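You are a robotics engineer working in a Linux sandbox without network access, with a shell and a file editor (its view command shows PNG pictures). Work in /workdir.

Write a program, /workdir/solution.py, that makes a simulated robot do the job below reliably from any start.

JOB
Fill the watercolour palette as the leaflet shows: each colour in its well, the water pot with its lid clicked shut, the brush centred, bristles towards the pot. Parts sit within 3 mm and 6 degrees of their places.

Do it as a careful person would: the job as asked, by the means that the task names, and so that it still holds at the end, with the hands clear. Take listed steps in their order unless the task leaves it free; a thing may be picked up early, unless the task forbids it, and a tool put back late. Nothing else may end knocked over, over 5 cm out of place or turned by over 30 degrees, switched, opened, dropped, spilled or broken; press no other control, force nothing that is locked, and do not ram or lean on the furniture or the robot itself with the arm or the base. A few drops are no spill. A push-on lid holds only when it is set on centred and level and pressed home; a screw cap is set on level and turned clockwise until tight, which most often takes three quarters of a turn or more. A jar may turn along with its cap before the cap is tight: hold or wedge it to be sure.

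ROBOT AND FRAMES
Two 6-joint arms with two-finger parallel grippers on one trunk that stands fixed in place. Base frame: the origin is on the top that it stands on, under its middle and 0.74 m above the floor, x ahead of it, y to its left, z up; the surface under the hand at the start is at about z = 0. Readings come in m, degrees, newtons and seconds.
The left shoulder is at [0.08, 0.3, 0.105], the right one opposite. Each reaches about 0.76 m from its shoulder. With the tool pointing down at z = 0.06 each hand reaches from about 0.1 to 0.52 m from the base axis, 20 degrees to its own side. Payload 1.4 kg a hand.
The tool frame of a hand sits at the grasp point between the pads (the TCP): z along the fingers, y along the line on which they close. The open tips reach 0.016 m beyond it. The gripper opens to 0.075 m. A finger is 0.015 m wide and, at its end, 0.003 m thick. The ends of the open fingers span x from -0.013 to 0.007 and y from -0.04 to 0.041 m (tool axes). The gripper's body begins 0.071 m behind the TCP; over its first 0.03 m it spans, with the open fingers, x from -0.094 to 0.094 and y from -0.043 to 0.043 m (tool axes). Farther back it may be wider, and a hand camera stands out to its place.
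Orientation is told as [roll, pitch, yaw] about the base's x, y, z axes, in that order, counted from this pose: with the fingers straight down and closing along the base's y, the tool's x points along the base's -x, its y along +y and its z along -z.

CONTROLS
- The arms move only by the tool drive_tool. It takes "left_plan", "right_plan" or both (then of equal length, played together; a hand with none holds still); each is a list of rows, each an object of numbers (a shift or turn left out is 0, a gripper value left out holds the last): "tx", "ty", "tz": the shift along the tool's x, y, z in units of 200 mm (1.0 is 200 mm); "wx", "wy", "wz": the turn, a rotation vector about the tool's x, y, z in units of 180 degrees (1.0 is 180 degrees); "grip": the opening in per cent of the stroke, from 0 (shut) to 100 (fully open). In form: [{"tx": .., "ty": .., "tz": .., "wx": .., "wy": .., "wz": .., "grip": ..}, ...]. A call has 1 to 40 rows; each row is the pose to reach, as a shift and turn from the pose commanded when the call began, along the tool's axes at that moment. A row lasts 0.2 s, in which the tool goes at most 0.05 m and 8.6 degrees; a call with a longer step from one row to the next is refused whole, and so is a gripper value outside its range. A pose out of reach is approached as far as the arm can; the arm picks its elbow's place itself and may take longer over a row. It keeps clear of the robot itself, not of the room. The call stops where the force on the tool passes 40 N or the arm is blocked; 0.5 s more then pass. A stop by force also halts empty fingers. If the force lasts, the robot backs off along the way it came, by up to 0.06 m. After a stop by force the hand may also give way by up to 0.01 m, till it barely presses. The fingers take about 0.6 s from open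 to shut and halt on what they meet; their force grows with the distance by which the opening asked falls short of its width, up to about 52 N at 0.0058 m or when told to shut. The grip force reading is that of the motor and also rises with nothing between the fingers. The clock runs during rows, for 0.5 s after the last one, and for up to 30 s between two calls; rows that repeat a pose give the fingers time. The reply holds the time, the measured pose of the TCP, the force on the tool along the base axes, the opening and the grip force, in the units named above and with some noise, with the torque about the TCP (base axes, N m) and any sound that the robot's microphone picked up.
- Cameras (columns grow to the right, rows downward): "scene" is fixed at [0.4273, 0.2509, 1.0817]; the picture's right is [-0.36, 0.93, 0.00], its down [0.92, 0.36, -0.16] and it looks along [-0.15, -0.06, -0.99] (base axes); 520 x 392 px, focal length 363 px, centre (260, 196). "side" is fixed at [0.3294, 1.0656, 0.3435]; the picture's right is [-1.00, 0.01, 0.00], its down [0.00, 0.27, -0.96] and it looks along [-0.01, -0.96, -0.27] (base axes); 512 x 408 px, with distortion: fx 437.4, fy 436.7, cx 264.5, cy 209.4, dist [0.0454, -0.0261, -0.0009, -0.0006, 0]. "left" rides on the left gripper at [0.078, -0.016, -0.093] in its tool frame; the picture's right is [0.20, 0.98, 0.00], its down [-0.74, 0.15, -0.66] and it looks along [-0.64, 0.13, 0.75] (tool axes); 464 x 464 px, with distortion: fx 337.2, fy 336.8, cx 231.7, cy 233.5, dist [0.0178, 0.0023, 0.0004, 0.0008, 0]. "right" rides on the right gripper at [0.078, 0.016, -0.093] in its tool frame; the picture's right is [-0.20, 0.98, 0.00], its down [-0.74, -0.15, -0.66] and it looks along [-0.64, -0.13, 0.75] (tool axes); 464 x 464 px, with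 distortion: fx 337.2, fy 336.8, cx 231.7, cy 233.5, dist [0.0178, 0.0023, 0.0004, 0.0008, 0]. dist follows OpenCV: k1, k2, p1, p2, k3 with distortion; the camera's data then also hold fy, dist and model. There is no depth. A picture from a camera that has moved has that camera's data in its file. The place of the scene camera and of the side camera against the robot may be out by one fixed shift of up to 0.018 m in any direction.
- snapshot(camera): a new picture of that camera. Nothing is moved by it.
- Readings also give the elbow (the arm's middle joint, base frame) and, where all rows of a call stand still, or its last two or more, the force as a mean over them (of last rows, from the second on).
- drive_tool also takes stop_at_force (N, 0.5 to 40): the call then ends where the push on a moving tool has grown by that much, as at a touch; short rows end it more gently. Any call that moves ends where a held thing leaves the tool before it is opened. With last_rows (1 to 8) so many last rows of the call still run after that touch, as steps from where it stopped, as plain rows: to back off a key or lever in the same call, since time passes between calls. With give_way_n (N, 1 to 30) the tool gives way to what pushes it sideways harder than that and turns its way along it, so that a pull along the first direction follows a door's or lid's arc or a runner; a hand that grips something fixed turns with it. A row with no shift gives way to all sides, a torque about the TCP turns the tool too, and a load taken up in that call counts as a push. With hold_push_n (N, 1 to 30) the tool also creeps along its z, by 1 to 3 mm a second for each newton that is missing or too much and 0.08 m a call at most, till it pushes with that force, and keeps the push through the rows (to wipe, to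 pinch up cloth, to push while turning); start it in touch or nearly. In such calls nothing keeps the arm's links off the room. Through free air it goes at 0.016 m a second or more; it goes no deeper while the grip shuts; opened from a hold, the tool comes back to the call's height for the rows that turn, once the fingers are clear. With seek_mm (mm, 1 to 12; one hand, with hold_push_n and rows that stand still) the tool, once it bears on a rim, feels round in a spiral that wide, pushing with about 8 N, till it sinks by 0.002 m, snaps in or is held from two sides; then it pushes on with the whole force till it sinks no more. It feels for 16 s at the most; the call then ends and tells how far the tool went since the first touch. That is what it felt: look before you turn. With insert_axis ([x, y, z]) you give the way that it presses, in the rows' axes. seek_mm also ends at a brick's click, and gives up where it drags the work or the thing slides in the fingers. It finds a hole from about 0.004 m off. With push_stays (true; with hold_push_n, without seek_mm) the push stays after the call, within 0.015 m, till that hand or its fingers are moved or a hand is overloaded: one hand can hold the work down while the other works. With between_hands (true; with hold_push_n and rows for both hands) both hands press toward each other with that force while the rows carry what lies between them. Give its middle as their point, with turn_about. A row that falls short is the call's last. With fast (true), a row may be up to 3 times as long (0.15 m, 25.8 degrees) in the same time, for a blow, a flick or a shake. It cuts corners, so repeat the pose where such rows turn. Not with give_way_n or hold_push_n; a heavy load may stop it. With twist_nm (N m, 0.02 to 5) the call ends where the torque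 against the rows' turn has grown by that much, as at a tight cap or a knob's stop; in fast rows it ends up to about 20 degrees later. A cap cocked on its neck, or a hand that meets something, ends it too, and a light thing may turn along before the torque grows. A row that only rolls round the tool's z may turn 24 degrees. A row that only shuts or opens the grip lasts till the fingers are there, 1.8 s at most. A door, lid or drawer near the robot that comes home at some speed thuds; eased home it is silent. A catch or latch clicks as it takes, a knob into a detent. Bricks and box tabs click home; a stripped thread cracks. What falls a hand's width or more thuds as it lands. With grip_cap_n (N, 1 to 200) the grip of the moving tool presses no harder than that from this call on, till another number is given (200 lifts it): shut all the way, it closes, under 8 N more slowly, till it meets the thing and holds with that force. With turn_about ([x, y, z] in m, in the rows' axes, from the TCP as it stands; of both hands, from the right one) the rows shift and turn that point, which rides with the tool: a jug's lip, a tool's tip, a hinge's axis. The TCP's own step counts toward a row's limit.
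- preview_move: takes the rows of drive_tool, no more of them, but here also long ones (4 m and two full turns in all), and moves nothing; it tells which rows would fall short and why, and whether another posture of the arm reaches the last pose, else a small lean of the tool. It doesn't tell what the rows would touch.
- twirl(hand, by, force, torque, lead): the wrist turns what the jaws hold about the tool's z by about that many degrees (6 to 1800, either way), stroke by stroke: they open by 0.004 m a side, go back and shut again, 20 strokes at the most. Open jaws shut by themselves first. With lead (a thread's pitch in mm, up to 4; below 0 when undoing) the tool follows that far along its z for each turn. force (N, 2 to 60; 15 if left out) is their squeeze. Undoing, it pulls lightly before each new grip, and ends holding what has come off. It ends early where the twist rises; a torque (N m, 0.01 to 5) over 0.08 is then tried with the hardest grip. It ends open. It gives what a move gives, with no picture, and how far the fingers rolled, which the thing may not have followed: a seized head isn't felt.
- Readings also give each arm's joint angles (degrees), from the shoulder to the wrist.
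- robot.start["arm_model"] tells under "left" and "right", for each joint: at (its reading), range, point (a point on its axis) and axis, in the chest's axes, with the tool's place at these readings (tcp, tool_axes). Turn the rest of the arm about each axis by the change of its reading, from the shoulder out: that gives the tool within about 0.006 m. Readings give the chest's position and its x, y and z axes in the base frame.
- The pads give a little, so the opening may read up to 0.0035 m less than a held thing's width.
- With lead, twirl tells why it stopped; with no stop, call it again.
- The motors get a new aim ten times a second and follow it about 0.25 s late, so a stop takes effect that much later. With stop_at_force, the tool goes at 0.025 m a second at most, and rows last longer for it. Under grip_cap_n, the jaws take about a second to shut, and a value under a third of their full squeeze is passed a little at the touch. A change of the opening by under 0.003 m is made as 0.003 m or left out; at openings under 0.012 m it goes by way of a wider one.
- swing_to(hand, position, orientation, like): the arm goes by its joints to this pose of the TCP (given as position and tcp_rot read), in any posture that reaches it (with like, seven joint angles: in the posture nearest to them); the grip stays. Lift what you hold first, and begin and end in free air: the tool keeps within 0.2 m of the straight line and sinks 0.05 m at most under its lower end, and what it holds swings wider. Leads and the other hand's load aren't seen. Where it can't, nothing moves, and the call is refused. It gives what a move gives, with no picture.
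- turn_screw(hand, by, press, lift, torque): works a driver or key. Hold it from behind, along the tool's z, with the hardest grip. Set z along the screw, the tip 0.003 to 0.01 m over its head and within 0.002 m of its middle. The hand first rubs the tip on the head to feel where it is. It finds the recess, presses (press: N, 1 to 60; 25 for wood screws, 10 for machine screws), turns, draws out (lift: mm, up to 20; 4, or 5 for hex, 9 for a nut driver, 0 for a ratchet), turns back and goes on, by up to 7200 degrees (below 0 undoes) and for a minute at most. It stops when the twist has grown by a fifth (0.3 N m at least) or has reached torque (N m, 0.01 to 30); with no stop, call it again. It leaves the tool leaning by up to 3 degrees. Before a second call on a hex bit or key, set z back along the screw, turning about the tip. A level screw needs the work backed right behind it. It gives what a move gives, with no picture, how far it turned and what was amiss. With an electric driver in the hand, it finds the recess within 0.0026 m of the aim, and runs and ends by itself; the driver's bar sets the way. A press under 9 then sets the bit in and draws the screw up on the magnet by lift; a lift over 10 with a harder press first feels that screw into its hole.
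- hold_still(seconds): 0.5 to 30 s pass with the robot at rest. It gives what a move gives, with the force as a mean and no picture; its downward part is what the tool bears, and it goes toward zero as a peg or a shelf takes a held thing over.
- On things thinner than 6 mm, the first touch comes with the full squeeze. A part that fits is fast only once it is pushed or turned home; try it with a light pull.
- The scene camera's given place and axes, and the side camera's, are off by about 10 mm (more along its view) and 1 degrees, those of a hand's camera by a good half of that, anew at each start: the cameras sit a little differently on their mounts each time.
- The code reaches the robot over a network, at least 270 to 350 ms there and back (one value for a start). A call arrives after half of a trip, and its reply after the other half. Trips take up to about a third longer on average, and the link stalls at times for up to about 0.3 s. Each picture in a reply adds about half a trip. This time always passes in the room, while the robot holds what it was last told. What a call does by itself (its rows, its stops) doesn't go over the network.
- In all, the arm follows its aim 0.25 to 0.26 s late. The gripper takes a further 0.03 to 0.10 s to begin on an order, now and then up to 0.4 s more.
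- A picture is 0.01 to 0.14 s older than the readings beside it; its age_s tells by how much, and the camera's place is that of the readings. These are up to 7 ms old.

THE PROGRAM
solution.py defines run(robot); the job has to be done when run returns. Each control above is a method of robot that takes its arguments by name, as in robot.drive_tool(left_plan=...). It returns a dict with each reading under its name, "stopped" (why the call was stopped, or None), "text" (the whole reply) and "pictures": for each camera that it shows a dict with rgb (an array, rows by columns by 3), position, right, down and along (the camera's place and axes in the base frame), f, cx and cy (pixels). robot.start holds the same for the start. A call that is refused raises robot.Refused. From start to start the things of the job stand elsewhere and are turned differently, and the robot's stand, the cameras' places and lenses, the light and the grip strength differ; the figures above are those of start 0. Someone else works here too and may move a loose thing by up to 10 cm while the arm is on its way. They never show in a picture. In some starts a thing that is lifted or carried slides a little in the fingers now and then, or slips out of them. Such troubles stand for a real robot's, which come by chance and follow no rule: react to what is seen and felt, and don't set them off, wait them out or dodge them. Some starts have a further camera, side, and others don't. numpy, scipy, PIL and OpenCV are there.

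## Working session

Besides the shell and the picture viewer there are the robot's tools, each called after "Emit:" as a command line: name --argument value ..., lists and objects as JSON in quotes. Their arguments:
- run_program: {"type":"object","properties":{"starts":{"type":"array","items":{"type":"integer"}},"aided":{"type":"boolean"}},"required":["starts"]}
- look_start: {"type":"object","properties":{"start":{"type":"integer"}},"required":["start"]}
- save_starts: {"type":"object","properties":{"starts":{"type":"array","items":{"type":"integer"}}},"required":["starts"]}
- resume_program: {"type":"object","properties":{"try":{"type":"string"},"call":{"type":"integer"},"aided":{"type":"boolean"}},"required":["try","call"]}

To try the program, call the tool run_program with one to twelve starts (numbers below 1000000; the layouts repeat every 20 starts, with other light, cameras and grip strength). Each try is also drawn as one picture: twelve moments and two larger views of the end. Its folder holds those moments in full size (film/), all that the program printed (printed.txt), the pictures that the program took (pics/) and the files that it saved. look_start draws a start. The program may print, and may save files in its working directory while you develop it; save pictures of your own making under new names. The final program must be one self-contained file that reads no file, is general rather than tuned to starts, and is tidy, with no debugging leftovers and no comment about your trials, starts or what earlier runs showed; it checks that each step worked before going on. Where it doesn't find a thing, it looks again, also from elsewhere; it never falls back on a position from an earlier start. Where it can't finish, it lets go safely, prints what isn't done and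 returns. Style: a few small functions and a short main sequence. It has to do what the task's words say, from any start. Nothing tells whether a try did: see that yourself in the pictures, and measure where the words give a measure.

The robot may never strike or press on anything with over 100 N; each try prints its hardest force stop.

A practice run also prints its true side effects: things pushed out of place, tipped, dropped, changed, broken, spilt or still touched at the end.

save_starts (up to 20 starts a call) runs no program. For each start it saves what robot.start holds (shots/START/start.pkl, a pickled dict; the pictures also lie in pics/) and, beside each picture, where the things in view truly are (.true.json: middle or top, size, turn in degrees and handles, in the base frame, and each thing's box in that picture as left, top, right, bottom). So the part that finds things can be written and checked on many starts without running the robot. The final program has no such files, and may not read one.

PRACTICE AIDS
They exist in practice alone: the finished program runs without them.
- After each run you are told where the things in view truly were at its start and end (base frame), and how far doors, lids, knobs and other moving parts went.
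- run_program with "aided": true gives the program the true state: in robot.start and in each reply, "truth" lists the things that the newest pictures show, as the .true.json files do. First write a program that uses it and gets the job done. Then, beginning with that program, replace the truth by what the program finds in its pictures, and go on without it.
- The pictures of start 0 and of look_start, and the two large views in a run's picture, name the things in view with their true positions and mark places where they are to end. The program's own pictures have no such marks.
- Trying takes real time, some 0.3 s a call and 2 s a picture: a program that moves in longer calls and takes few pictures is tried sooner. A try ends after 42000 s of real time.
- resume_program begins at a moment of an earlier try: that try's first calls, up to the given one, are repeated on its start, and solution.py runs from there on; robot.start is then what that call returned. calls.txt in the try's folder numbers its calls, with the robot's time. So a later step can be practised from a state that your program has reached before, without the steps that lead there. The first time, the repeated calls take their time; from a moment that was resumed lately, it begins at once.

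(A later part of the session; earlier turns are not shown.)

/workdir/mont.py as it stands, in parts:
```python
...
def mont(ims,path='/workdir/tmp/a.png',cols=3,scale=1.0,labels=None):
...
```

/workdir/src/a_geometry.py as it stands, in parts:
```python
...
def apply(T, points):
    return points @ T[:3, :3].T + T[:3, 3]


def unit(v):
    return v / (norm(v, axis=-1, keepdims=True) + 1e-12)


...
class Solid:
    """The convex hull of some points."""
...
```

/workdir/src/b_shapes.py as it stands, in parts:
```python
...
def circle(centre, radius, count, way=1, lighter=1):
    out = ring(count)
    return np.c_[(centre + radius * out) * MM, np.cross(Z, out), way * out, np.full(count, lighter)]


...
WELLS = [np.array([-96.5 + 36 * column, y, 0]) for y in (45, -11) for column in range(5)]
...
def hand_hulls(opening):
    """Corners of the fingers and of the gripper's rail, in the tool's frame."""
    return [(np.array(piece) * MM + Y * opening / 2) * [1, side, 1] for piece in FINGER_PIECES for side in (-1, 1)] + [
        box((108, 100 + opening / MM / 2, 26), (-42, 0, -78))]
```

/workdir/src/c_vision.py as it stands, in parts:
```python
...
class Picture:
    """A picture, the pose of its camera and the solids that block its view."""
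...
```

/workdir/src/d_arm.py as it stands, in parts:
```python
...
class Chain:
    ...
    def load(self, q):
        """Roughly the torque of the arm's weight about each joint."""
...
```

```bash
cd /workdir; cat src/c_vision.py src/d_arm.py
```

```text
# ---------------------------------------------------------------- fitting outlines to pictures

TONES = dict(grey=lambda rgb: rgb.mean(-1), white=lambda rgb: rgb.min(-1),
             red=lambda rgb: rgb[..., 0] - rgb[..., 1], teal=lambda rgb: rgb[..., 1] - rgb[..., 0])


class Picture:
    """A picture, the pose of its camera and the solids that block its view."""

    def __init__(self, data):
        self.rgb = cv2.GaussianBlur(data['rgb'].astype(np.float32), (0, 0), 0.7)
        self.focal = np.array([data['f'], data.get('fy', data['f'])])
        self.centre = np.array([data['cx'], data['cy']])
        self.distortion = data.get('dist', np.zeros(5))
        axes = Rotation.from_matrix(np.array([data['right'], data['down'], data['along']]).T)
        self.pose = pose(axes.as_matrix(), data['position'])
        self.blockers = []

    @property
    def eye(self):
        return self.pose[:3, 3]

    def pixels(self, points):
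        local = (points - self.eye) @ self.pose[:3, :3]
        x, y = np.moveaxis(local[..., :2] / np.maximum(local[..., 2:], 0.01), -1, 0)
        k1, k2, p1, p2, k3 = self.distortion
        r = np.minimum(x * x + y * y, 2)
        gain = 1 + r * (k1 + r * (k2 + r * k3))
        return self.centre + self.focal * np.stack([x * gain + 2 * p1 * x * y + p2 * (r + 2 * x * x),
                                                    y * gain + 2 * p2 * x * y + p1 * (r + 2 * y * y)], -1)

    def sample(self, pixels):
        flat = pixels.reshape(len(pixels), -1, 2).astype(np.float32)
        values = cv2.remap(self.rgb, flat, None, cv2.INTER_CUBIC, borderMode=cv2.BORDER_REPLICATE)
        return values.reshape(pixels.shape[:-1] + (3,))

    def shows(self, points):
        pixels = self.pixels(points)
        seen = ((pixels > 3) & (pixels < np.array(self.rgb.shape[1::-1]) - 4)).all(1)
        for solid in self.blockers:
            seen &= ~solid.hides(points, self.eye, MM)
        return seen

    def trace(self, outline, T):
        """An outline's rows at a pose, their pixels, and the normals to the edges there."""
        rows = outline(apply(inv(T), self.eye))
        at, ahead, aside = self.pixels(apply(T, rows[:, :3] + 1e-4 * np.array([0 * rows[:, :3], rows[:, 3:6], rows[:, 6:9]])))
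        normals = unit(ahead - at)[:, ::-1] * [1, -1]
        return rows, at, normals * np.where(np.sum(normals * (aside - at), 1) < 0, -1, 1)[:, None]

    def edges_near(self, at, normals, lighter, tone, reach):
        """How far along each normal the best edge lies, and its contrast."""
        steps = np.arange(-reach - 1, reach + 1.1, 0.5)
        spread = np.linspace(-1.5, 1.5, 4)[:, None, None] * normals[:, ::-1] * [1, -1]
        lines = at[:, None, None] + steps[:, None, None] * normals[:, None, None] + spread.swapaxes(0, 1)[:, None]
        profile = self.sample(lines).mean(2)
        toned = TONES[tone](profile)
        slope = np.where(lighter[:, None] > 0, toned[:, 2:] - toned[:, :-2],
                         norm(profile[:, 2:] - profile[:, :-2], axis=2) / 1.7)
        before, here, after, steps = slope[:, :-2], slope[:, 1:-1], slope[:, 2:], steps[2:-2]
        peaks = np.where((here >= before) & (here >= after), np.maximum(here, 0), 0)
        best = np.arange(len(at)), np.argmax(np.sqrt(peaks) * np.exp(-(steps / reach) ** 2), 1)
        fine = 0.25 * (before - after)[best] / np.minimum((before - 2 * here + after)[best], -1e-6)
        return steps[best[1]] + np.clip(fine, -0.5, 0.5), peaks[best]

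    def fit(self, outline, tone, prior, spread, start=None, reaches=(6, 4, 3, 2, 2)):
        """The pose near the prior that lays the outline on the picture's edges, and how well it does.

        The spread tells how far the prior may be out along and about its own axes, in mm and degrees.
        """
        stiffness = np.diag((np.array(spread) * np.repeat([MM, DEG], 3)) ** -2.0)
        T = prior if start is None else start
        for reach in reaches:
            rows, at, normals = self.trace(outline, T)
            seen = self.shows(apply(T, rows[:, :3]))
            if seen.sum() < 12:
                return T, 0.0
            rows, at, normals = rows[seen], at[seen], normals[seen]
            offsets, contrast = self.edges_near(at, normals, rows[:, 9], tone, reach)
            trust = contrast / (contrast + 3) * (contrast > 1.5)
            moves = np.array([np.tile(a, (len(rows), 1)) for a in (X, Y, Z)] + [np.cross(a, rows[:, :3]) for a in (X, Y, Z)])
            slopes = np.sum((self.pixels(apply(T, rows[:, :3] + 1e-5 * moves)) - at) * normals, 2).T / 1e-5
            step, off_prior = np.zeros(6), between(prior, T)
            for _ in range(4):
                weighted = slopes.T * trust / (1 + ((slopes @ step - offsets) / (0.25 * reach)) ** 2) / 0.6 ** 2
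                step = np.linalg.solve(weighted @ slopes + stiffness, weighted @ offsets - stiffness @ off_prior)
            T = T @ nudge(step)
        return T, np.mean(trust * np.exp(-((slopes @ step - offsets) / 0.8) ** 2))

    def slide(self, outline, tone, guesses, radius, cell):
        """Slide each guessed pose over the picture by up to a radius; gives (score, pose), best first."""
        small = cv2.resize(cv2.GaussianBlur(self.rgb, (0, 0), 0.55 * cell), None, fx=1 / cell, fy=1 / cell)
        ways = ring(16)[:, :2].astype(np.float32)
        slope = np.stack(np.gradient(TONES[tone](small))[::-1], -1)
        rising = np.maximum(slope @ ways.T / (norm(slope, axis=-1, keepdims=True) + 2), 0) ** 4
        slope = np.stack(np.gradient(small, axis=(1, 0)), -1)
        either = (norm(slope @ ways.T, axis=2) / (norm(slope, axis=(2, 3))[..., None] + 4)) ** 4
        span = int(radius * self.focal[0] / norm(guesses[0][:3, 3] - self.eye) / cell) + 1
        maps = np.pad(np.moveaxis(np.dstack([either, rising]), -1, 0), ((0, 0), (span, span), (span, span)))
        windows = sliding_window_view(maps, (2 * span + 1,) * 2, (1, 2))
        found = []
        for T in guesses:
            rows, at, normals = self.trace(outline, T)
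            seen = self.shows(apply(T, rows[:, :3]))
            if seen.sum() < 12:
                continue
            column, line = ((at[seen] + 0.5) / cell).astype(int).T
            way = np.round(heading(normals[seen].T) * 8 / np.pi).astype(int) % 16 + 16 * rows[seen, 9].astype(int)
            scores = windows[way, line, column].sum(0) / (seen.sum() + 8)
            dv, du = np.array(np.unravel_index(scores.argmax(), scores.shape)) - span
            depth = (T[:3, 3] - self.eye) @ self.pose[:3, 2]
            found.append((scores.max(), shift(self.pose[:3, :2] @ ([du, dv] / self.focal) * cell * depth) @ T))
        return sorted(found, key=lambda item: -item[0])


# ---------------------------------------------------------------- the arm

JOINTS = [0, 1, 3, 4, 5, 6]
FRICTION = np.array([0.2, 0.35, 0.35, 0.35, 0.3, 0.25]) * DEG
STROKE, ELBOW_BEND = 75 * MM, 25 * DEG
CAMERA = np.array([78, -16, -93]) * MM


class Chain:
    """The kinematics of an arm: three parallel joints between a base joint and a two-joint wrist."""

    def __init__(self, model, chest):
        self.rest, self.limits = np.radians(model['at'])[JOINTS], np.radians(model['range'])[JOINTS]
        self.points, self.axes = np.array(model['point'])[JOINTS] + chest, unit(np.array(model['axis'])[JOINTS])
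        self.tool = pose(Rotation.from_matrix(np.transpose(model['tool_axes'])).as_matrix(), np.add(model['tcp'], chest))
        self.wrist = self.points[5] + self.axes[5] * ((self.points[4] - self.points[5]) @ self.axes[5])

    def motions(self, q):
        """How each link has moved from the model's posture."""
        steps = [about(p, axis * a) for p, axis, a in zip(self.points, self.axes, q - self.rest)]
        return list(itertools.accumulate(steps, np.matmul))

    def forward(self, q):
        return self.motions(q)[-1] @ self.tool

    def inverse(self, T):
        """The joint angles for a pose, whatever their limits; None beyond the arm's length."""
        (base, shoulder, elbow, hand, _, _), (up, side, _, _, swivel, roll) = self.points, self.axes
        motion = T @ inv(self.tool)
        first = angle(self.wrist - base, apply(motion, self.wrist) - base, up)
        motion = about(base, -first * up) @ motion
        pointing = motion[:3, :3] @ roll
        pitch = angle(np.cross(side, roll), np.cross(side, pointing), side)
        fifth = angle(roll, turn(-pitch * side) @ pointing, swivel)
        sixth = angle(swivel, turn(-fifth * swivel) @ turn(-pitch * side) @ motion[:3, :3] @ swivel, roll)
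        goal = apply(motion, self.wrist) + turn(pitch * side) @ (hand - self.wrist) - shoulder
        upper, fore = elbow - shoulder, hand - elbow
        cosine = (goal @ goal - upper @ upper - fore @ fore) / (2 * norm(upper) * norm(fore))
        if abs(cosine) > 1:
            return None
        third = np.arccos(cosine) - angle(upper, fore, side)
        second = angle(upper + turn(third * side) @ fore, goal, side)
        middle = self.limits.mean(1)
        q = self.rest + [first, second, third, pitch - second - third, fifth, sixth]
        return (q - middle + np.pi) % (2 * np.pi) - np.pi + middle

    def load(self, q):
        """Roughly the torque of the arm's weight about each joint."""
        links = self.motions(q)
        masses = ((1, 1.3, self.points[1:3].mean(0)), (2, 1.0, self.points[2:4].mean(0)), (3, 0.5, self.points[4]),
                  (4, 0.4, self.points[4]), (5, 0.8, apply(self.tool, np.array([-44, 0, -110]) * MM)))
        moments = np.array([[*(mass * apply(links[link], place)), mass] for link, mass, place in masses])
        beyond = np.cumsum(np.vstack([np.zeros(4), moments])[::-1], 0)[::-1]
        arms = [b[:3] - b[3] * apply(link, p) for b, link, p in zip(beyond, links, self.points)]
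        return np.sum(np.cross(arms, -9.8 * Z) * [link[:3, :3] @ a for link, a in zip(links, self.axes)], 1)


class Arm:
    """The left arm. Poses are true ones: the joints' offsets and sag are allowed for."""

    def __init__(self, robot):
        self.robot, self.reply = robot, robot.start
        self.chain = Chain(robot.start['arm_model']['left'], robot.start['chest position'])
        self.told_mount = inv(self.chain.tool) @ Picture(robot.start['pictures']['left']).pose
        self.mount = pose(self.told_mount[:3, :3], CAMERA)
        self.offsets, self.sag = np.zeros(6), np.array([0, 0, 0.0025, 0.009, 0.003, 0])
        self.angles, self.aim = self.chain.rest, None

    @property
    def opening(self):
        return self.reply['left_opening']

    @property
    def tool(self):
        return self.true_pose(self.angles)

    def true_pose(self, q):
        return self.chain.forward(q + self.offsets + self.sag * self.chain.load(q))

    def reaches(self, T, margin=3 * DEG):
        q = self.chain.inverse(T)
        low, high = self.chain.limits.T
        return q is not None and q[2] > ELBOW_BEND and all((low + margin < q - self.offsets) & (q - self.offsets < high - margin))

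    def joints(self, T):
        q = self.chain.inverse(T)
        if q is None:
            raise Trouble('a pose is out of reach')
        return q - self.offsets - self.sag * self.chain.load(q)

    def note(self, reply):
        self.reply = reply
        R = Rotation.from_euler('xyz', reply['left_tcp_rot'], degrees=True).as_matrix()
        self.read = pose(R @ DOWN, reply['left_position'])
        q = self.chain.inverse(self.read)
        self.angles = np.radians(reply['left_joint angles'])[JOINTS] if q is None else q

    def swing(self, T):
        """Go to a pose by the joints, which also tells anew what pose the robot was last commanded."""
        aim = self.chain.forward(self.joints(T))
        rot = Rotation.from_matrix(aim[:3, :3] @ DOWN).as_euler('xyz', degrees=True)
        self.note(self.robot.swing_to(hand='left', position=aim[:3, 3].tolist(), orientation=rot.tolist()))
        self.aim = aim

    def play(self, postures, opening=None, **options):
        """Run through joint postures, one to a row; tells whether it got to the end."""
        for first in range(0, len(postures), 40):
            aims = [self.chain.forward(q) for q in postures[first:first + 40]]
            rows = [dict(zip(('tx', 'ty', 'tz', 'wx', 'wy', 'wz'), (between(self.aim, T) / np.repeat([0.2, np.pi], 3)).tolist()))
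                    for T in aims]
            if opening is not None:
                rows[0]['grip'] = float(np.clip(100 * opening / STROKE, 0, 100))
            self.note(self.robot.drive_tool(left_plan=rows, **options))
            self.aim = self.read if self.reply['stopped'] else aims[-1]
            if self.reply['stopped']:
                return False
        return True

    def spaced(self, postures, step):
        """Postures from the commanded one through the given ones, at most a row's step apart."""
        out = [self.chain.inverse(self.aim)]
        for q in postures:
            start = out[-1]
            path = [self.chain.forward(start + f * (q - start)) for f in np.linspace(0, 1, 5)]
            gaps = np.array([between(A, B) for A, B in zip(path, path[1:])])
            count = int(4 * max(norm(gaps[:, :3], axis=1).max() / step, norm(gaps[:, 3:], axis=1).max() / (7 * DEG))) + 1
            out += [start + (q - start) * (i + 1) / count for i in range(count)]
        return out[1:]

    def glide(self, poses, step=4 * MM, **options):
        """Move through nearby poses in straight lines, leading each joint by its friction."""
        here, path = self.tool, []
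        for T in poses:
            gap = between(here, T)
            count = int(max(norm(gap[:3]) / step, norm(gap[3:]) / (6 * step))) + 1
            path += [self.joints(here @ nudge(gap * (i + 1) / count)) for i in range(count)]
            here = T
        postures, behind = [], self.angles
        for q in path:
            lead = np.clip(2 * (q - behind), -FRICTION, FRICTION)
            postures.append(q + lead)
            behind = np.clip(behind, q - FRICTION / 2, q + FRICTION / 2)
        return self.play(self.spaced(postures, 0.04), **options)

    def settle(self, T):
        """Go to a nearby pose and shake the joints free of their friction there."""
        q = self.joints(T)
        shake = np.array([0.3, 0.55, -0.7, 0.6, 0.3, 0.35]) * DEG
        wiggle = [q + shake * size * (-1) ** i for i, size in enumerate(np.linspace(1.6, 0.6, 6)) for _ in range(2)]
        return self.play(self.spaced([q], 0.01) + wiggle + [q])

    def grip(self, opening, force=None):
        options = {} if force is None else dict(grip_cap_n=force)
        self.play([self.chain.inverse(self.aim)] * 2, opening, **options)

    def look(self):
        picture = Picture(self.robot.snapshot(camera='left')['pictures']['left'])
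        q = self.chain.inverse(picture.pose @ inv(self.told_mount))
        self.angles = self.angles if q is None else q
        tool = self.tool
        picture.pose = tool @ self.mount
        picture.blockers = [Solid(apply(tool, hull)) for hull in hand_hulls(self.opening)]
        return picture
```

```bash
cd /workdir; cat src/e_world.py src/f_calibrate.py x4.py lib.py mont.py truthlib.py; cat an6.py
```

```text
# ---------------------------------------------------------------- the things on the table

class Kind:
    """What a sort of thing looks like, and the convex pieces that it fills."""

    def __init__(self, outline, tone, *hulls):
        self.outline, self.tone, self.hulls = outline, tone, hulls


def leaflet_outline(eye):
    a, b, c, d = (-210, -96, 2), (210, -96, 2), (210, 57, 265), (-210, 57, 265)
    return np.vstack([edge(a, b, Y, 30), edge(d, c, -Y, 30), edge(a, d, X, 20), edge(b, c, -X, 20)])


def pot_outline(eye):
    return np.vstack(drum_outline(eye, 22, 18, 1) + [circle(18 * Z, 20.8, 36)] * int(eye[2] > 0))


def brush_outline(eye):
    return np.vstack(limb(-50 * X, 38 * X, (6, 6), eye, 16))


CLIPS = [np.array([x, -54, 8.5]) for x in (-42, 18)]
PALETTE = Kind(lambda eye: PALETTE_OUTLINE, 'grey', box((250, 150, 20), -10 * Z), *[box((8, 22, 17), c) for c in CLIPS])
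BOARD = Kind(lambda eye: frame((0, 0, 0), 640, 270, (40, 20), -1, 0, 0.02), 'grey', box((640, 270, 30), -15 * Z))
LEAFLET = Kind(leaflet_outline, 'white', np.array([(x, y, z) for x in (-215, 215) for y, z in (
    (-100, 0), (52, 268), (100, 268), (100, 0))]) * MM)
PANS = Kind(pan_outline, 'white', box(PAN_SIZE))
POT = Kind(pot_outline, 'grey', drum(22.5, -18, 18))
LID = Kind(lambda eye: np.vstack(drum_outline(eye, 25, 6, 0)), 'grey', drum(25.5, -6, 6))
BRUSH = Kind(brush_outline, 'red', box((173, 12, 12)))
ARM_BASE = np.array([0.06, 0.3, 0])
FIXTURES = [Solid(box((4000, 4000, 100), -50 * Z)), Solid(drum(58, 0, 110)), Solid(drum(32, 0, 800)),
            Solid(drum(52, 0, 170) + ARM_BASE)]


class Thing:
    def __init__(self, name, kind, T=None):
        self.name, self.kind, self.pose, self.done = name, kind, T, False

    def solids(self):
        return [] if self.pose is None else [Solid(apply(self.pose, hull)) for hull in self.kind.hulls]

    def fit(self, picture, spread, prior=None, **options):
        prior = self.pose if prior is None else prior
        return picture.fit(self.kind.outline, self.kind.tone, prior, spread, **options)

    def search(self, picture, guesses, radius, spread, cell=2, tries=4):
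        """The best fit from guesses that may be out by the radius, and its score."""
        found = picture.slide(self.kind.outline, self.kind.tone, guesses, radius, cell)[:tries]
        fits = [self.fit(picture, spread, T, reaches=(2 * cell + 1, 4, 3, 2, 2)) for _, T in found]
        return max(fits, key=lambda fit: fit[1], default=(guesses[0], 0.0))


# ---------------------------------------------------------------- keeping clear of them

def wire(corners, gap):
    """Points along all lines between some corners."""
    lines = [np.linspace(a, b, int(norm(a - b) / gap) + 2) for a, b in itertools.combinations(corners, 2)]
    points = np.vstack(lines)
    return points[np.unique((points / (0.6 * gap)).round(), axis=0, return_index=True)[1]]


FINGER_POINTS = np.vstack([np.vstack([np.array(piece) * MM, wire(np.array(piece) * MM, gap * MM)])
                           for piece, gap in zip(FINGER_PIECES, (6, 16))])
BODY_POINTS = np.vstack([wire(box((108, 110, 26), (-42, 0, -78)), 30 * MM), box((108, 110, 26), (-42, 0, -78)),
                         drum(34, -190, -130) - 44 * MM * X, np.linspace([-0.01, 0, -0.11], CAMERA, 8)])
CAMERA_POINTS = 19 * MM * unit(grid(*[(-1, 0, 1)] * 3)) + 5 * MM * unit(CAMERA)


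def clearance(arm, T, opening, solids, load=None):
    """The least gap between the hand, with the points that it carries, and the solids."""
    finger = FINGER_POINTS + Y * opening / 2
    points = [finger, finger * [1, -1, 1], BODY_POINTS, arm.mount[:3, 3] + CAMERA_POINTS] + ([] if load is None else [load])
    wrist = apply(T @ inv(arm.chain.tool), arm.chain.wrist)
    motor = wrist + 0.055 * unit(np.cross(np.cross(Z, wrist - ARM_BASE), -T[:3, 2]))
    points = np.vstack([apply(T, np.vstack(points)), motor + 0.045 * unit(grid(*[(-1, 0, 1)] * 3))])
    return min(solid.distance(points).min() for solid in solids if norm(solid.centre - T[:3, 3]) < solid.radius + 0.3)


def outward(p):
    return unit((p - ARM_BASE) * [1, 1, 0])


def raised(arm, T, height):
    """A reachable pose that much above another, drawn in or leaned only as far as need be."""
    out = outward(T[:3, 3])
    for back, lean in sorted(grid((0, 10, 20, 35, 50, 80, -20), (0, 5, 10, 20, 30)), key=lambda c: abs(c[0]) + 2 * c[1]):
        above = shift(height * Z - back * MM * out) @ about(T[:3, 3], lean * DEG * np.cross(out, Z)) @ T
        if arm.reaches(above):
            return above
    return None


def route(arm, goal, opening, solids, load=None):
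    """Joint postures that lead to a pose, clear of the solids."""
    start = arm.tool
    ends = [(T[:3, 3], clearance(arm, T, opening, solids, load) - 2 * MM) for T in (start, goal)]

    def free(a, b):
        for q in np.linspace(a, b, int(np.abs(b - a).max() / (3 * DEG)) + 3)[1:-1]:
            T = arm.true_pose(q)
            need = min([20 * MM] + [gap + 0.25 * norm(T[:3, 3] - p) for p, gap in ends])
            if clearance(arm, T, opening, solids, load) < need:
                return False
        return True

    first, last = arm.angles, arm.joints(goal)
    hub = np.r_[0, np.radians([0, 100, 65, 90]), 0] + (first + last) / 2 * [1, 0, 0, 0, 0, 1]
    for height in (0, 0.025, 0.05, 0.09):
        ups = [raised(arm, T, max(height + max(start[2, 3], goal[2, 3]) - T[2, 3], 0)) for T in (start, goal)]
        ups = [q if T is None else arm.joints(T) for T, q in zip(ups, (first, last))]
        for vias in ([ups[0], ups[1]], [ups[0], hub, ups[1]])[:1 + (height > 0.03)]:
            path = [first] + vias + [last]
            if all(free(a, b) for a, b in zip(path, path[1:])):
                return path[1:]
    raise Trouble('there is no clear way for the arm')


def stance(p, lean, roll):
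    """The tool's axes over a place: leaned away from the arm's base, then rolled."""
    return turn(heading(outward(p)) * Z) @ turn(-lean * DEG * Y) @ DOWN @ turn(roll * DEG * Z)


def viewpoint(arm, target, solids, distance=0.17, roll=0, lean=0):
    """A pose from which the hand's camera looks steeply at a place, past the fingertips."""
    options = []
    for leaning, rolling, farther, raise_by in grid(range(-10, 50, 10), range(-100, 101, 25), (0, 0.03, 0.07), (14, 0)):
        R = stance(target, leaning, rolling)
        ray = R @ arm.mount[:3, :3] @ turn(raise_by * DEG * X) @ Z
        T = pose(R, target - (distance + farther) * ray - R @ arm.mount[:3, 3])
        cost = 60 * (1 + ray[2]) + 150 * farther + abs(rolling - roll) / 6 + abs(leaning - lean) / 6 - raise_by / 5
        options.append((cost, T))
    for _, T in sorted(options, key=lambda option: option[0]):
        if arm.reaches(T) and clearance(arm, T, STROKE, solids) > 20 * MM:
            return T
    raise Trouble('there is no place to look from')


# ---------------------------------------------------------------- calibration

def find_mount(arm, picture):
    """Where the hand's camera sits against the fingers, from their outline in its picture."""
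    fingers = Thing('fingers', Kind(lambda eye: finger_outline(arm.opening) - np.r_[CAMERA, np.zeros(7)], 'grey'))
    picture.pose, picture.blockers = pose(arm.told_mount[:3, :3], CAMERA), []
    guesses = [shift(CAMERA + depth * MM * picture.pose[:3, 2]) for depth in range(-21, 22, 3)]
    T, score = fingers.search(picture, guesses, 0.03, (8, 8, 8, 0.4, 0.4, 0.4))
    return shift(CAMERA) @ inv(T) @ picture.pose, score


def fit_arm(arm, views, palette):
    """Joint offsets and camera mount that make all views agree on a level palette; gives its pose."""
    mount = arm.mount

    def misfit(x):
        arm.offsets, arm.mount = x[:6], mount @ nudge(x[6:12])
        lying = level(np.r_[palette[:2, 3], PALETTE_TOP] + x[12:15], heading(palette[:, 0]) + x[15])
        return lying, np.array([between(arm.true_pose(q), lying @ inv(seen) @ inv(arm.mount)) for q, seen in views])

    spread = np.r_[np.array([0.2, 1.5, 1.5, 2, 2, 3]) * DEG, [0.5 * MM] * 3, [0.3 * DEG] * 3, 0.1, 0.1, 1.5 * MM, 1]
    noise = np.repeat([0.7 * MM, 0.2 * DEG], 3)
    best = least_squares(lambda x: np.r_[(misfit(x)[1] / noise).ravel(), x / spread], np.zeros(16), x_scale=spread, loss='soft_l1')
    lying, errors = misfit(best.x)
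    return lying, np.median(norm(errors[:, :3], axis=1))


import pickle
LOG=[]
def run(robot):
    arm=Arm(robot); tr={t['name']:t for t in robot.start['truth']}
    tp=lambda n,z=None: level(np.r_[tr[n]['centre'][:2],tr[n]['centre'][2] if z is None else z],tr[n]['yaw']*DEG)
    W={'palette':Thing('palette',PALETTE,tp('beech palette',PALETTE_TOP)),'leaflet':Thing('leaflet',LEAFLET,tp('watercolour palette leaflet',0)),
       'board':Thing('board',BOARD,level([0.361,0.177,0.009],-135*DEG)),'pot':Thing('pot',POT,tp('steel water pot')),'lid':Thing('lid',LID,tp('teal pot lid')),'brush':Thing('brush',BRUSH,tp('wash brush'))}
    for n in tr:
        if n.endswith(' pan'): W[n.split()[0]]=Thing(n.split()[0],PANS,tp(n))
    solids=FIXTURES+[s for t in W.values() for s in t.solids()]
    robot.swing_to(hand='right',position=[0.28,-0.40,0.14],orientation=[0,-5,-25])
    arm.swing(pose(stance(np.array([0.26,0.40,0]),5,0),[0.26,0.40,0.12]))
    def go(T):
        arm.play(arm.spaced(route(arm,T,STROKE,solids),0.03)+[arm.joints(T)])
        if arm.reply['stopped'] or norm(between(arm.aim,arm.read)[:3])>0.008: print('STOP',arm.reply['stopped'],between(arm.aim,arm.read).round(3))
    def look(tag):
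        p=arm.look(); LOG.append(dict(tag=tag,q=arm.angles,rgb=p.rgb.round().clip(0,255).astype(np.uint8),pose=p.pose,focal=p.focal,centre=p.centre,distortion=p.distortion,opening=arm.opening,tool=arm.tool)); return p
    pal=W['palette']; views=[]
    for i,(x,y,roll,lean,d) in enumerate([(0,10,0,0,0.2),(-50,10,-75,0,0.17),(-50,20,50,20,0.2),(40,20,100,10,0.17),(40,10,-25,30,0.17),(0,0,-100,10,0.22),(20,-20,25,-10,0.17),(-20,30,0,40,0.22)]):
        go(viewpoint(arm,apply(pal.pose,np.array([x,y,0])*MM),solids,d,roll,lean))
        if i==0:
            arm.mount,sc=find_mount(arm,arm.look()); print('mount',sc,(arm.mount[:3,3]-CAMERA)*1000)
        p=look('cal')
        T,sc=pal.search(p,[about(pal.pose[:3,3],a*DEG*Z)@shift(dz*Z)@pal.pose for a in(-4,-2,0,2,4) for dz in(-0.01,0,0.01)],0.035,(20,20,20,4,4,4))
        print('view',round(sc,2),(between(pal.pose,T)*np.repeat([1000,57.3],3)).round(1)); views.append((arm.angles,inv(p.pose)@T))
    T,err=fit_arm(arm,views,pal.pose); print('offsets',np.degrees(arm.offsets).round(2),'err',err,(between(pal.pose,T)*np.repeat([1000,57.3],3)).round(1),(arm.mount[:3,3]-CAMERA)*1000); pal.pose=T
    for name in ['pot','lid','brush','white','yellow','red','green','black','blue']:
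        for roll in (-75,0,75):
            try: go(viewpoint(arm,W[name].pose[:3,3],solids,0.15 if name!='brush' else 0.2,roll))
            except Trouble as e: print(name,roll,e); continue
            look(name)
    for roll,lean in ((-100,10),(0,0),(100,10),(60,30)):
        go(viewpoint(arm,apply(pal.pose,np.array([-12,-54,0])*MM),solids,0.15,roll,lean)); look('clips')
    L=W['leaflet'].pose
    for back in (0.05,0.03):
        tgt=apply(L,np.array([0.1,-0.072,0.04])); R=level([0,0,0],heading(L[:,1]))[:3,:3]@turn(-22*DEG*Y)@DOWN
        ray=R@arm.mount[:3,:3]@turn(16*DEG*X)@Z; T=pose(R,tgt-(0.135+back)*ray-R@arm.mount[:3,3]); print(arm.reaches(T),clearance(arm,T,STROKE,solids))
        if arm.reaches(T) and clearance(arm,T,STROKE,solids)>0.008: go(T); look('leaflet')
    pickle.dump(dict(log=LOG,views=views,mount=arm.mount,offsets=arm.offsets,pal=pal.pose),open('log.pkl','wb'))
import glob,pickle,sys,time
from truthlib import *
from mont import mont
for f in sorted(glob.glob('/workdir/src/[a-y]_*.py')): exec(compile(open(f).read(),f,'exec'))
np.set_printoptions(precision=2,suppress=True,linewidth=170)
class FakeRobot:
    def __init__(s,n): s.start=start(n)
def overlay(pic,items,crop=None,scale=2):
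    im=cv2.resize(np.clip(pic.rgb,0,255).astype(np.uint8),None,fx=scale,fy=scale,interpolation=cv2.INTER_CUBIC)
    for outline,T,col in items:
        rows,at,n=pic.trace(outline,T); seen=pic.shows(apply(T,rows[:,:3]))
        for u in (at[seen]+0.5)*scale-0.5: cv2.circle(im,tuple((u*16).round().astype(int)),14,col,-1,cv2.LINE_AA,4)
    if crop is not None:
        c,h=crop; c=(np.clip(pic.pixels(c),h,np.array(pic.rgb.shape[1::-1])-h)*scale).astype(int); h=int(h*scale); im=im[c[1]-h:c[1]+h,c[0]-h:c[0]+h]
    return im
import cv2,numpy as np,pickle
def mont(ims,path='/workdir/tmp/a.png',cols=3,scale=1.0,labels=None):
    ims=[cv2.resize(np.ascontiguousarray(i),None,fx=scale,fy=scale,interpolation=cv2.INTER_CUBIC if scale>1 else cv2.INTER_AREA) for i in ims]
    H=max(i.shape[0] for i in ims);W=max(i.shape[1] for i in ims);n=len(ims);rws=-(-n//cols)
    o=np.zeros((H*rws,W*min(cols,n),3),np.uint8)
    for k,i in enumerate(ims):
        if i.ndim==2: i=np.dstack([i]*3)
        y,x=k//cols*H,k%cols*W; o[y:y+i.shape[0],x:x+i.shape[1]]=i
        if labels: cv2.putText(o,str(labels[k]),(x+3,y+14),0,0.5,(0,0,0),3);cv2.putText(o,str(labels[k]),(x+3,y+14),0,0.5,(255,255,0),1)
    cv2.imwrite(path,o[:,:,::-1])
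import json,glob,pickle,numpy as np
def truth(s):
    T={}
    for f in sorted(glob.glob(f'/workdir/shots/{s}/pics/*.true.json')):
        for t in json.load(open(f))['things']: T[t['name']]=t
    return T
def start(s): return pickle.load(open(f'/workdir/shots/{s}/start.pkl','rb'))
from an1 import *; from edgefit import *
np.set_printoptions(precision=1)
p0=np.array([[7,0,15.5],[7,2.8,15.5],[-6,0,14],[-50,1.5,-39],[6,8,-10],[3,24,-40]])/1000.
def model(p,o):
    t0,t1,f0,f1,k,b=p.reshape(-1,3); E=[]
    for sg in(-1,1):
        m=lambda v:np.array([v[0],sg*(v[1]+o/2),v[2]])
        E+=[seg(m(f0),m(f1),(0,-sg,0),14,0.1),seg(m(t0),m(f0),(0,-sg,0),4,0.2),seg(m(t1),m(k),(0,sg,0),8,0.15),seg(m(k),m(b),(0,sg,0),8,0.15),seg(m(t0),m(t1),(0,0,1),2,0.4)]
    return np.vstack(E)
obs=[]
for s in range(20):
    st=start(s); k=Kin(st,'left'); c=Cam(st['pictures']['left']); obs.append((s,c,0.0749))
    if s==0: M=np.linalg.inv(k.T0)@c.T
M[:3,3]=[0.078,-0.016,-0.093]
for s in (0,3,8):
    L,_,_=load(s); obs+=[(s,L[1]['cam'],0.0525),(s,L[7]['cam'],0.0749),(s,L[9]['cam'],0.0749)]
p=p0.ravel().copy(); X={s:np.zeros(6) for s in range(20)}; Mi=np.linalg.inv(M)
Tof=lambda x:np.linalg.inv(M@delta(x))
# coarse: translation grid
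for s in range(20):
    c=prep(obs[s][1]); g=cv2.GaussianBlur(c.g,(0,0),2); gx,gy=cv2.Sobel(g,cv2.CV_32F,1,0)/8,cv2.Sobel(g,cv2.CV_32F,0,1)/8; m=1/(np.hypot(gx,gy)+2); E=model(p,0.0749); best=(-1,)
    for d in np.mgrid[-14:15:2,-14:15:2,-16:17:4].reshape(3,-1).T/1000:
        uv,t,n=geom(c,Tof(np.r_[d,0,0,0]),E); u=np.clip(uv.round().astype(int),0,463); v=((gx*m)[u[:,1],u[:,0]]*n[:,0]+(gy*m)[u[:,1],u[:,0]]*n[:,1]); sc=(np.maximum(v,0)**2).mean()
        if sc>best[0]: best=(sc,d)
    X[s][:3]=best[1]
for rng in (8,6,4,3,3,2,2,2):
    tg=[]
    for s,c,o in obs:
        uv,t,n=geom(c,Tof(X[s]),model(p,o)); off,stg=search(c,uv,t,n,rng,1); tg.append((uv+off[:,None]*n,n,np.sqrt(stg/(stg+4)*(stg>1.5))))
    def f(z):
        out=[(z[:18]-p0.ravel())/np.repeat([0.001,0.002,0.004,0.01,0.004,0.01],3)]
        for (s,c,o),(tt,n,w) in zip(obs,tg):
            T=Tof(z[18+6*s:24+6*s]);E=model(z[:18],o); r=((c.px(E[:,:3]@T[:3,:3].T+T[:3,3])-tt)*n).sum(1)*w; out.append(r/np.sqrt(1+np.abs(r)/(0.2*rng))/0.5)
        out.append((z[18:].reshape(-1,6)/[0.004,0.004,0.005,0.008,0.008,0.008]).ravel()); return np.concatenate(out)
    z=np.r_[p,np.concatenate([X[s] for s in range(20)])]
    for it in range(2):
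        r=f(z); Jm=np.stack([(f(z+1e-6*e)-r)/1e-6 for e in np.eye(len(z))],1); z=z-np.linalg.lstsq(Jm,r,rcond=None)[0]
    p=z[:18]; X={s:z[18+6*s:24+6*s] for s in range(20)}
print((p.reshape(-1,3)*1000).tolist().__repr__()[:0],p.reshape(-1,3)*1000, np.sqrt(np.mean(f(z)**2)))
A=np.array([X[s] for s in range(20)]); print('sd',A[:,:3].std(0)*1000,np.degrees(A[:,3:].std(0)),'max',np.abs(A[:,:3]).max(0)*1000)
for s in (0,3,8): print(s,X[s][:3]*1000,np.degrees(X[s][3:]).round(2).tolist())
ims=[]
for s,c,o in obs[:6]+obs[20:21]+obs[23:24]:
    im=cv2.resize(c.rgb[150:420,30:430],None,fx=1.2,fy=1.2); uv,_,_=geom(c,Tof(X[s]),model(p,o))
    for u in (uv-[30,150]+0.5)*1.2: cv2.circle(im,tuple(u.astype(int)),1,(0,255,0),-1)
    ims.append(im)
mont(ims,cols=4)
```

View /workdir/start0/pics/000_scene.png

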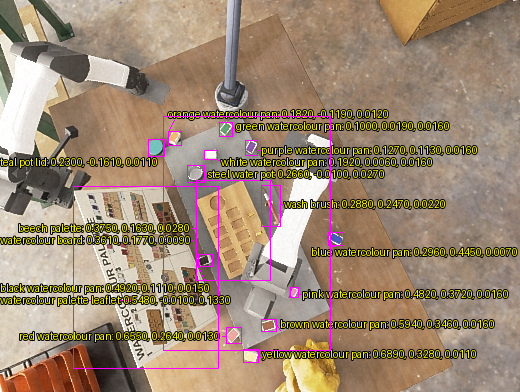

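```bash
cd /workdir; ls runs/007_start12 runs/007_start12/* | head -40; cat > t1.py <<'E'
from lib import *
D=pickle.load(open('runs/007_start12/log.pkl','rb'))
print([l['tag'] for l in D['log']])
L=[l for l in D['log'] if l['tag'] in ('clips','leaflet')]
mont([l['rgb'] for l in L],cols=3,labels=[l['tag'] for l in L])
E
python3 t1.py
```

```text
runs/007_start12/calls.txt
runs/007_start12/film.png
runs/007_start12/log.pkl
runs/007_start12/printed.txt
runs/007_start12/solution.py

runs/007_start12:
calls.txt
film
film.png
log.pkl
pics
printed.txt
solution.py

runs/007_start12/film:
00_0s.png
01_12s.png
02_28s.png
03_47s.png
04_61s.png
05_78s.png
06_98s.png
07_113s.png
08_130s.png
09_148s.png
10_169s.png
11_187s.png

runs/007_start12/pics:
000_left.json
000_left.png
000_right.json
000_right.png
000_scene.json
000_scene.png
000_side.json
000_side.png
005_left.json
005_left.png
['cal', 'cal', 'cal', 'cal', 'cal', 'cal', 'cal', 'cal', 'pot', 'pot', 'pot', 'lid', 'lid', 'lid', 'brush', 'brush', 'brush', 'white', 'yellow', 'yellow', 'yellow', 'red', 'red', 'red', 'green', 'green', 'black', 'black', 'black', 'blue', 'blue', 'blue', 'clips', 'clips', 'clips', 'clips', 'leaflet']
```

View /workdir/tmp/a.png

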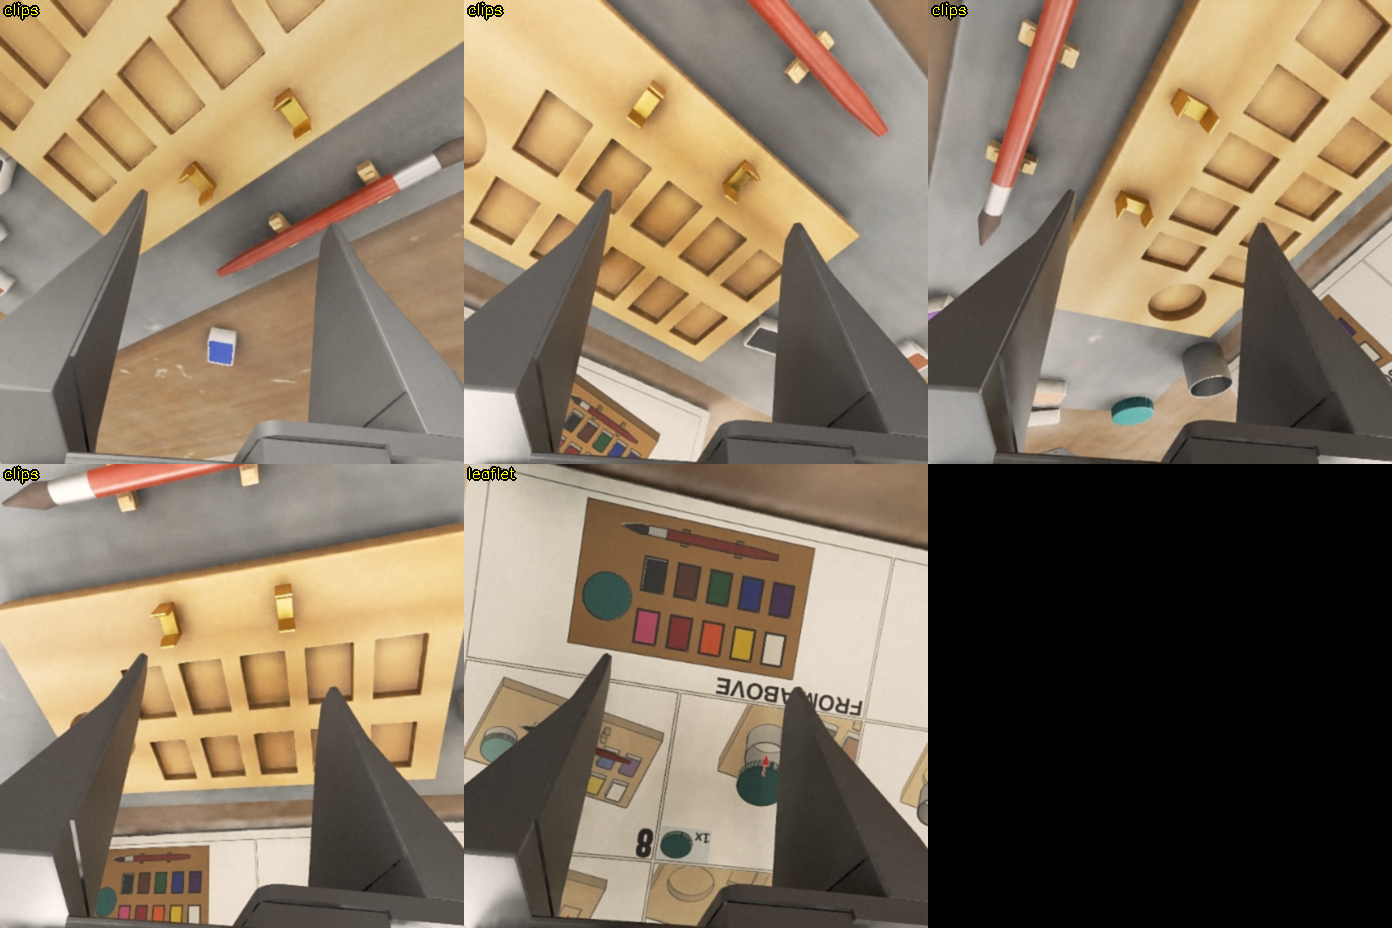

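```bash
cd /workdir; cat > t1.py <<'E'
from lib import *
def pic_of(l):
    p=Picture.__new__(Picture); p.raw=l['rgb']; p.rgb=l['rgb'].astype(np.float32); p.focal=l['focal']; p.centre=l['centre']; p.distortion=np.array(l['distortion']); p.pose=l['pose']
    p.blockers=[Solid(apply(l['tool'],h)) for h in hand_hulls(l['opening'])]; return p
outs=[]
for s in (12,18):
  D=pickle.load(open(f'runs/007_start{s}/log.pkl','rb'))
  for l in D['log']:
    if l['tag']!='leaflet': continue
    p=pic_of(l); im=l['rgb']
    K=np.array([[p.focal[0],0,p.centre[0]],[0,p.focal[1],p.centre[1]],[0,0,1]])
    un=cv2.undistort(im,K,p.distortion)
    g=un.astype(int); m=((un.min(-1)<120)).astype(np.uint8)
    m=cv2.morphologyEx(m,cv2.MORPH_OPEN,np.ones((5,5)))
    n,lab,st,c=cv2.connectedComponentsWithStats(m)
    cand=[i for i in range(1,n) if 15000<st[i,4]<45000 and 60<c[i][1]<200 and 120<c[i][0]<340]
    print(s,[(st[i],c[i]) for i in cand])
    if not cand: continue
    cs,_=cv2.findContours((lab==cand[0]).astype(np.uint8),cv2.RETR_EXTERNAL,cv2.CHAIN_APPROX_NONE); C=max(cs,key=len)
    q=cv2.approxPolyDP(C,8,True)[:,0]; print(q)
    if len(q)!=4: continue
    C=C[:,0].astype(float); lines=[]
    for a,b in zip(q,np.roll(q,-1,0)):
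        d=unit(b-a); nn=np.array([-d[1],d[0]]); t=(C-a)@d; sel=(abs((C-a)@nn)<4)&(t>8)&(t<norm(b-a)-8); P=C[sel]; c0=P.mean(0); v=np.linalg.svd(P-c0)[2][1]; v*=np.sign(v@(c0-q.mean(0))); lines.append(np.r_[v,-v@c0-0.5])
    cor=np.array([np.cross(lines[i-1],lines[i]) for i in range(4)]); cor=cor[:,:2]/cor[:,2:]
    cc=cor.mean(0); key=lambda sx,sy: cor[np.argmax((cor-cc)@[sx,sy])]
    # image is upside down: left=+x, top=-y
    src=np.float32([key(-1,-1),key(1,-1),key(1,1),key(-1,1)]); dst=np.float32([[125,-75],[-125,-75],[-125,75],[125,75]])
    dst=np.float32(np.c_[(dst[:,0]+135)*5,(85-dst[:,1])*5]); H=cv2.getPerspectiveTransform(src,dst)
    o=cv2.warpPerspective(un,H,(1350,850),flags=cv2.INTER_CUBIC)
    for x in range(-130,131,10):
        cv2.line(o,((x+135)*5,770),((x+135)*5,790),(0,0,255),1); cv2.putText(o,str(x),((x+135)*5-14,815),0,0.4,(0,0,255),1)
    for y in range(-80,81,10):
        cv2.line(o,(50,(85-y)*5),(70,(85-y)*5),(0,0,255),1); cv2.putText(o,str(y),(10,(85-y)*5+4),0,0.4,(0,0,255),1)
    for w in WELLS: cv2.circle(o,(int((w[0]+135)*5),int((85-w[1])*5)),3,(0,255,0),-1)
    cv2.circle(o,(int((92.2+135)*5),(85-20)*5),3,(0,255,0),-1)
    outs.append(o)
print(len(outs)); mont(outs[:1],cols=1)
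E
python3 t1.py
```

```text
12 [(array([  104,    35,   246,   181, 31472], dtype=int32), array([223.19, 126.95]))]
[[124  35]
 [104 178]
 [328 214]
 [349  85]]
18 [(array([   85,    37,   248,   184, 31556], dtype=int32), array([205.05, 131.24]))]
[[107  37]
 [ 85 181]
 [310 219]
 [332  92]]
18 []
2
```

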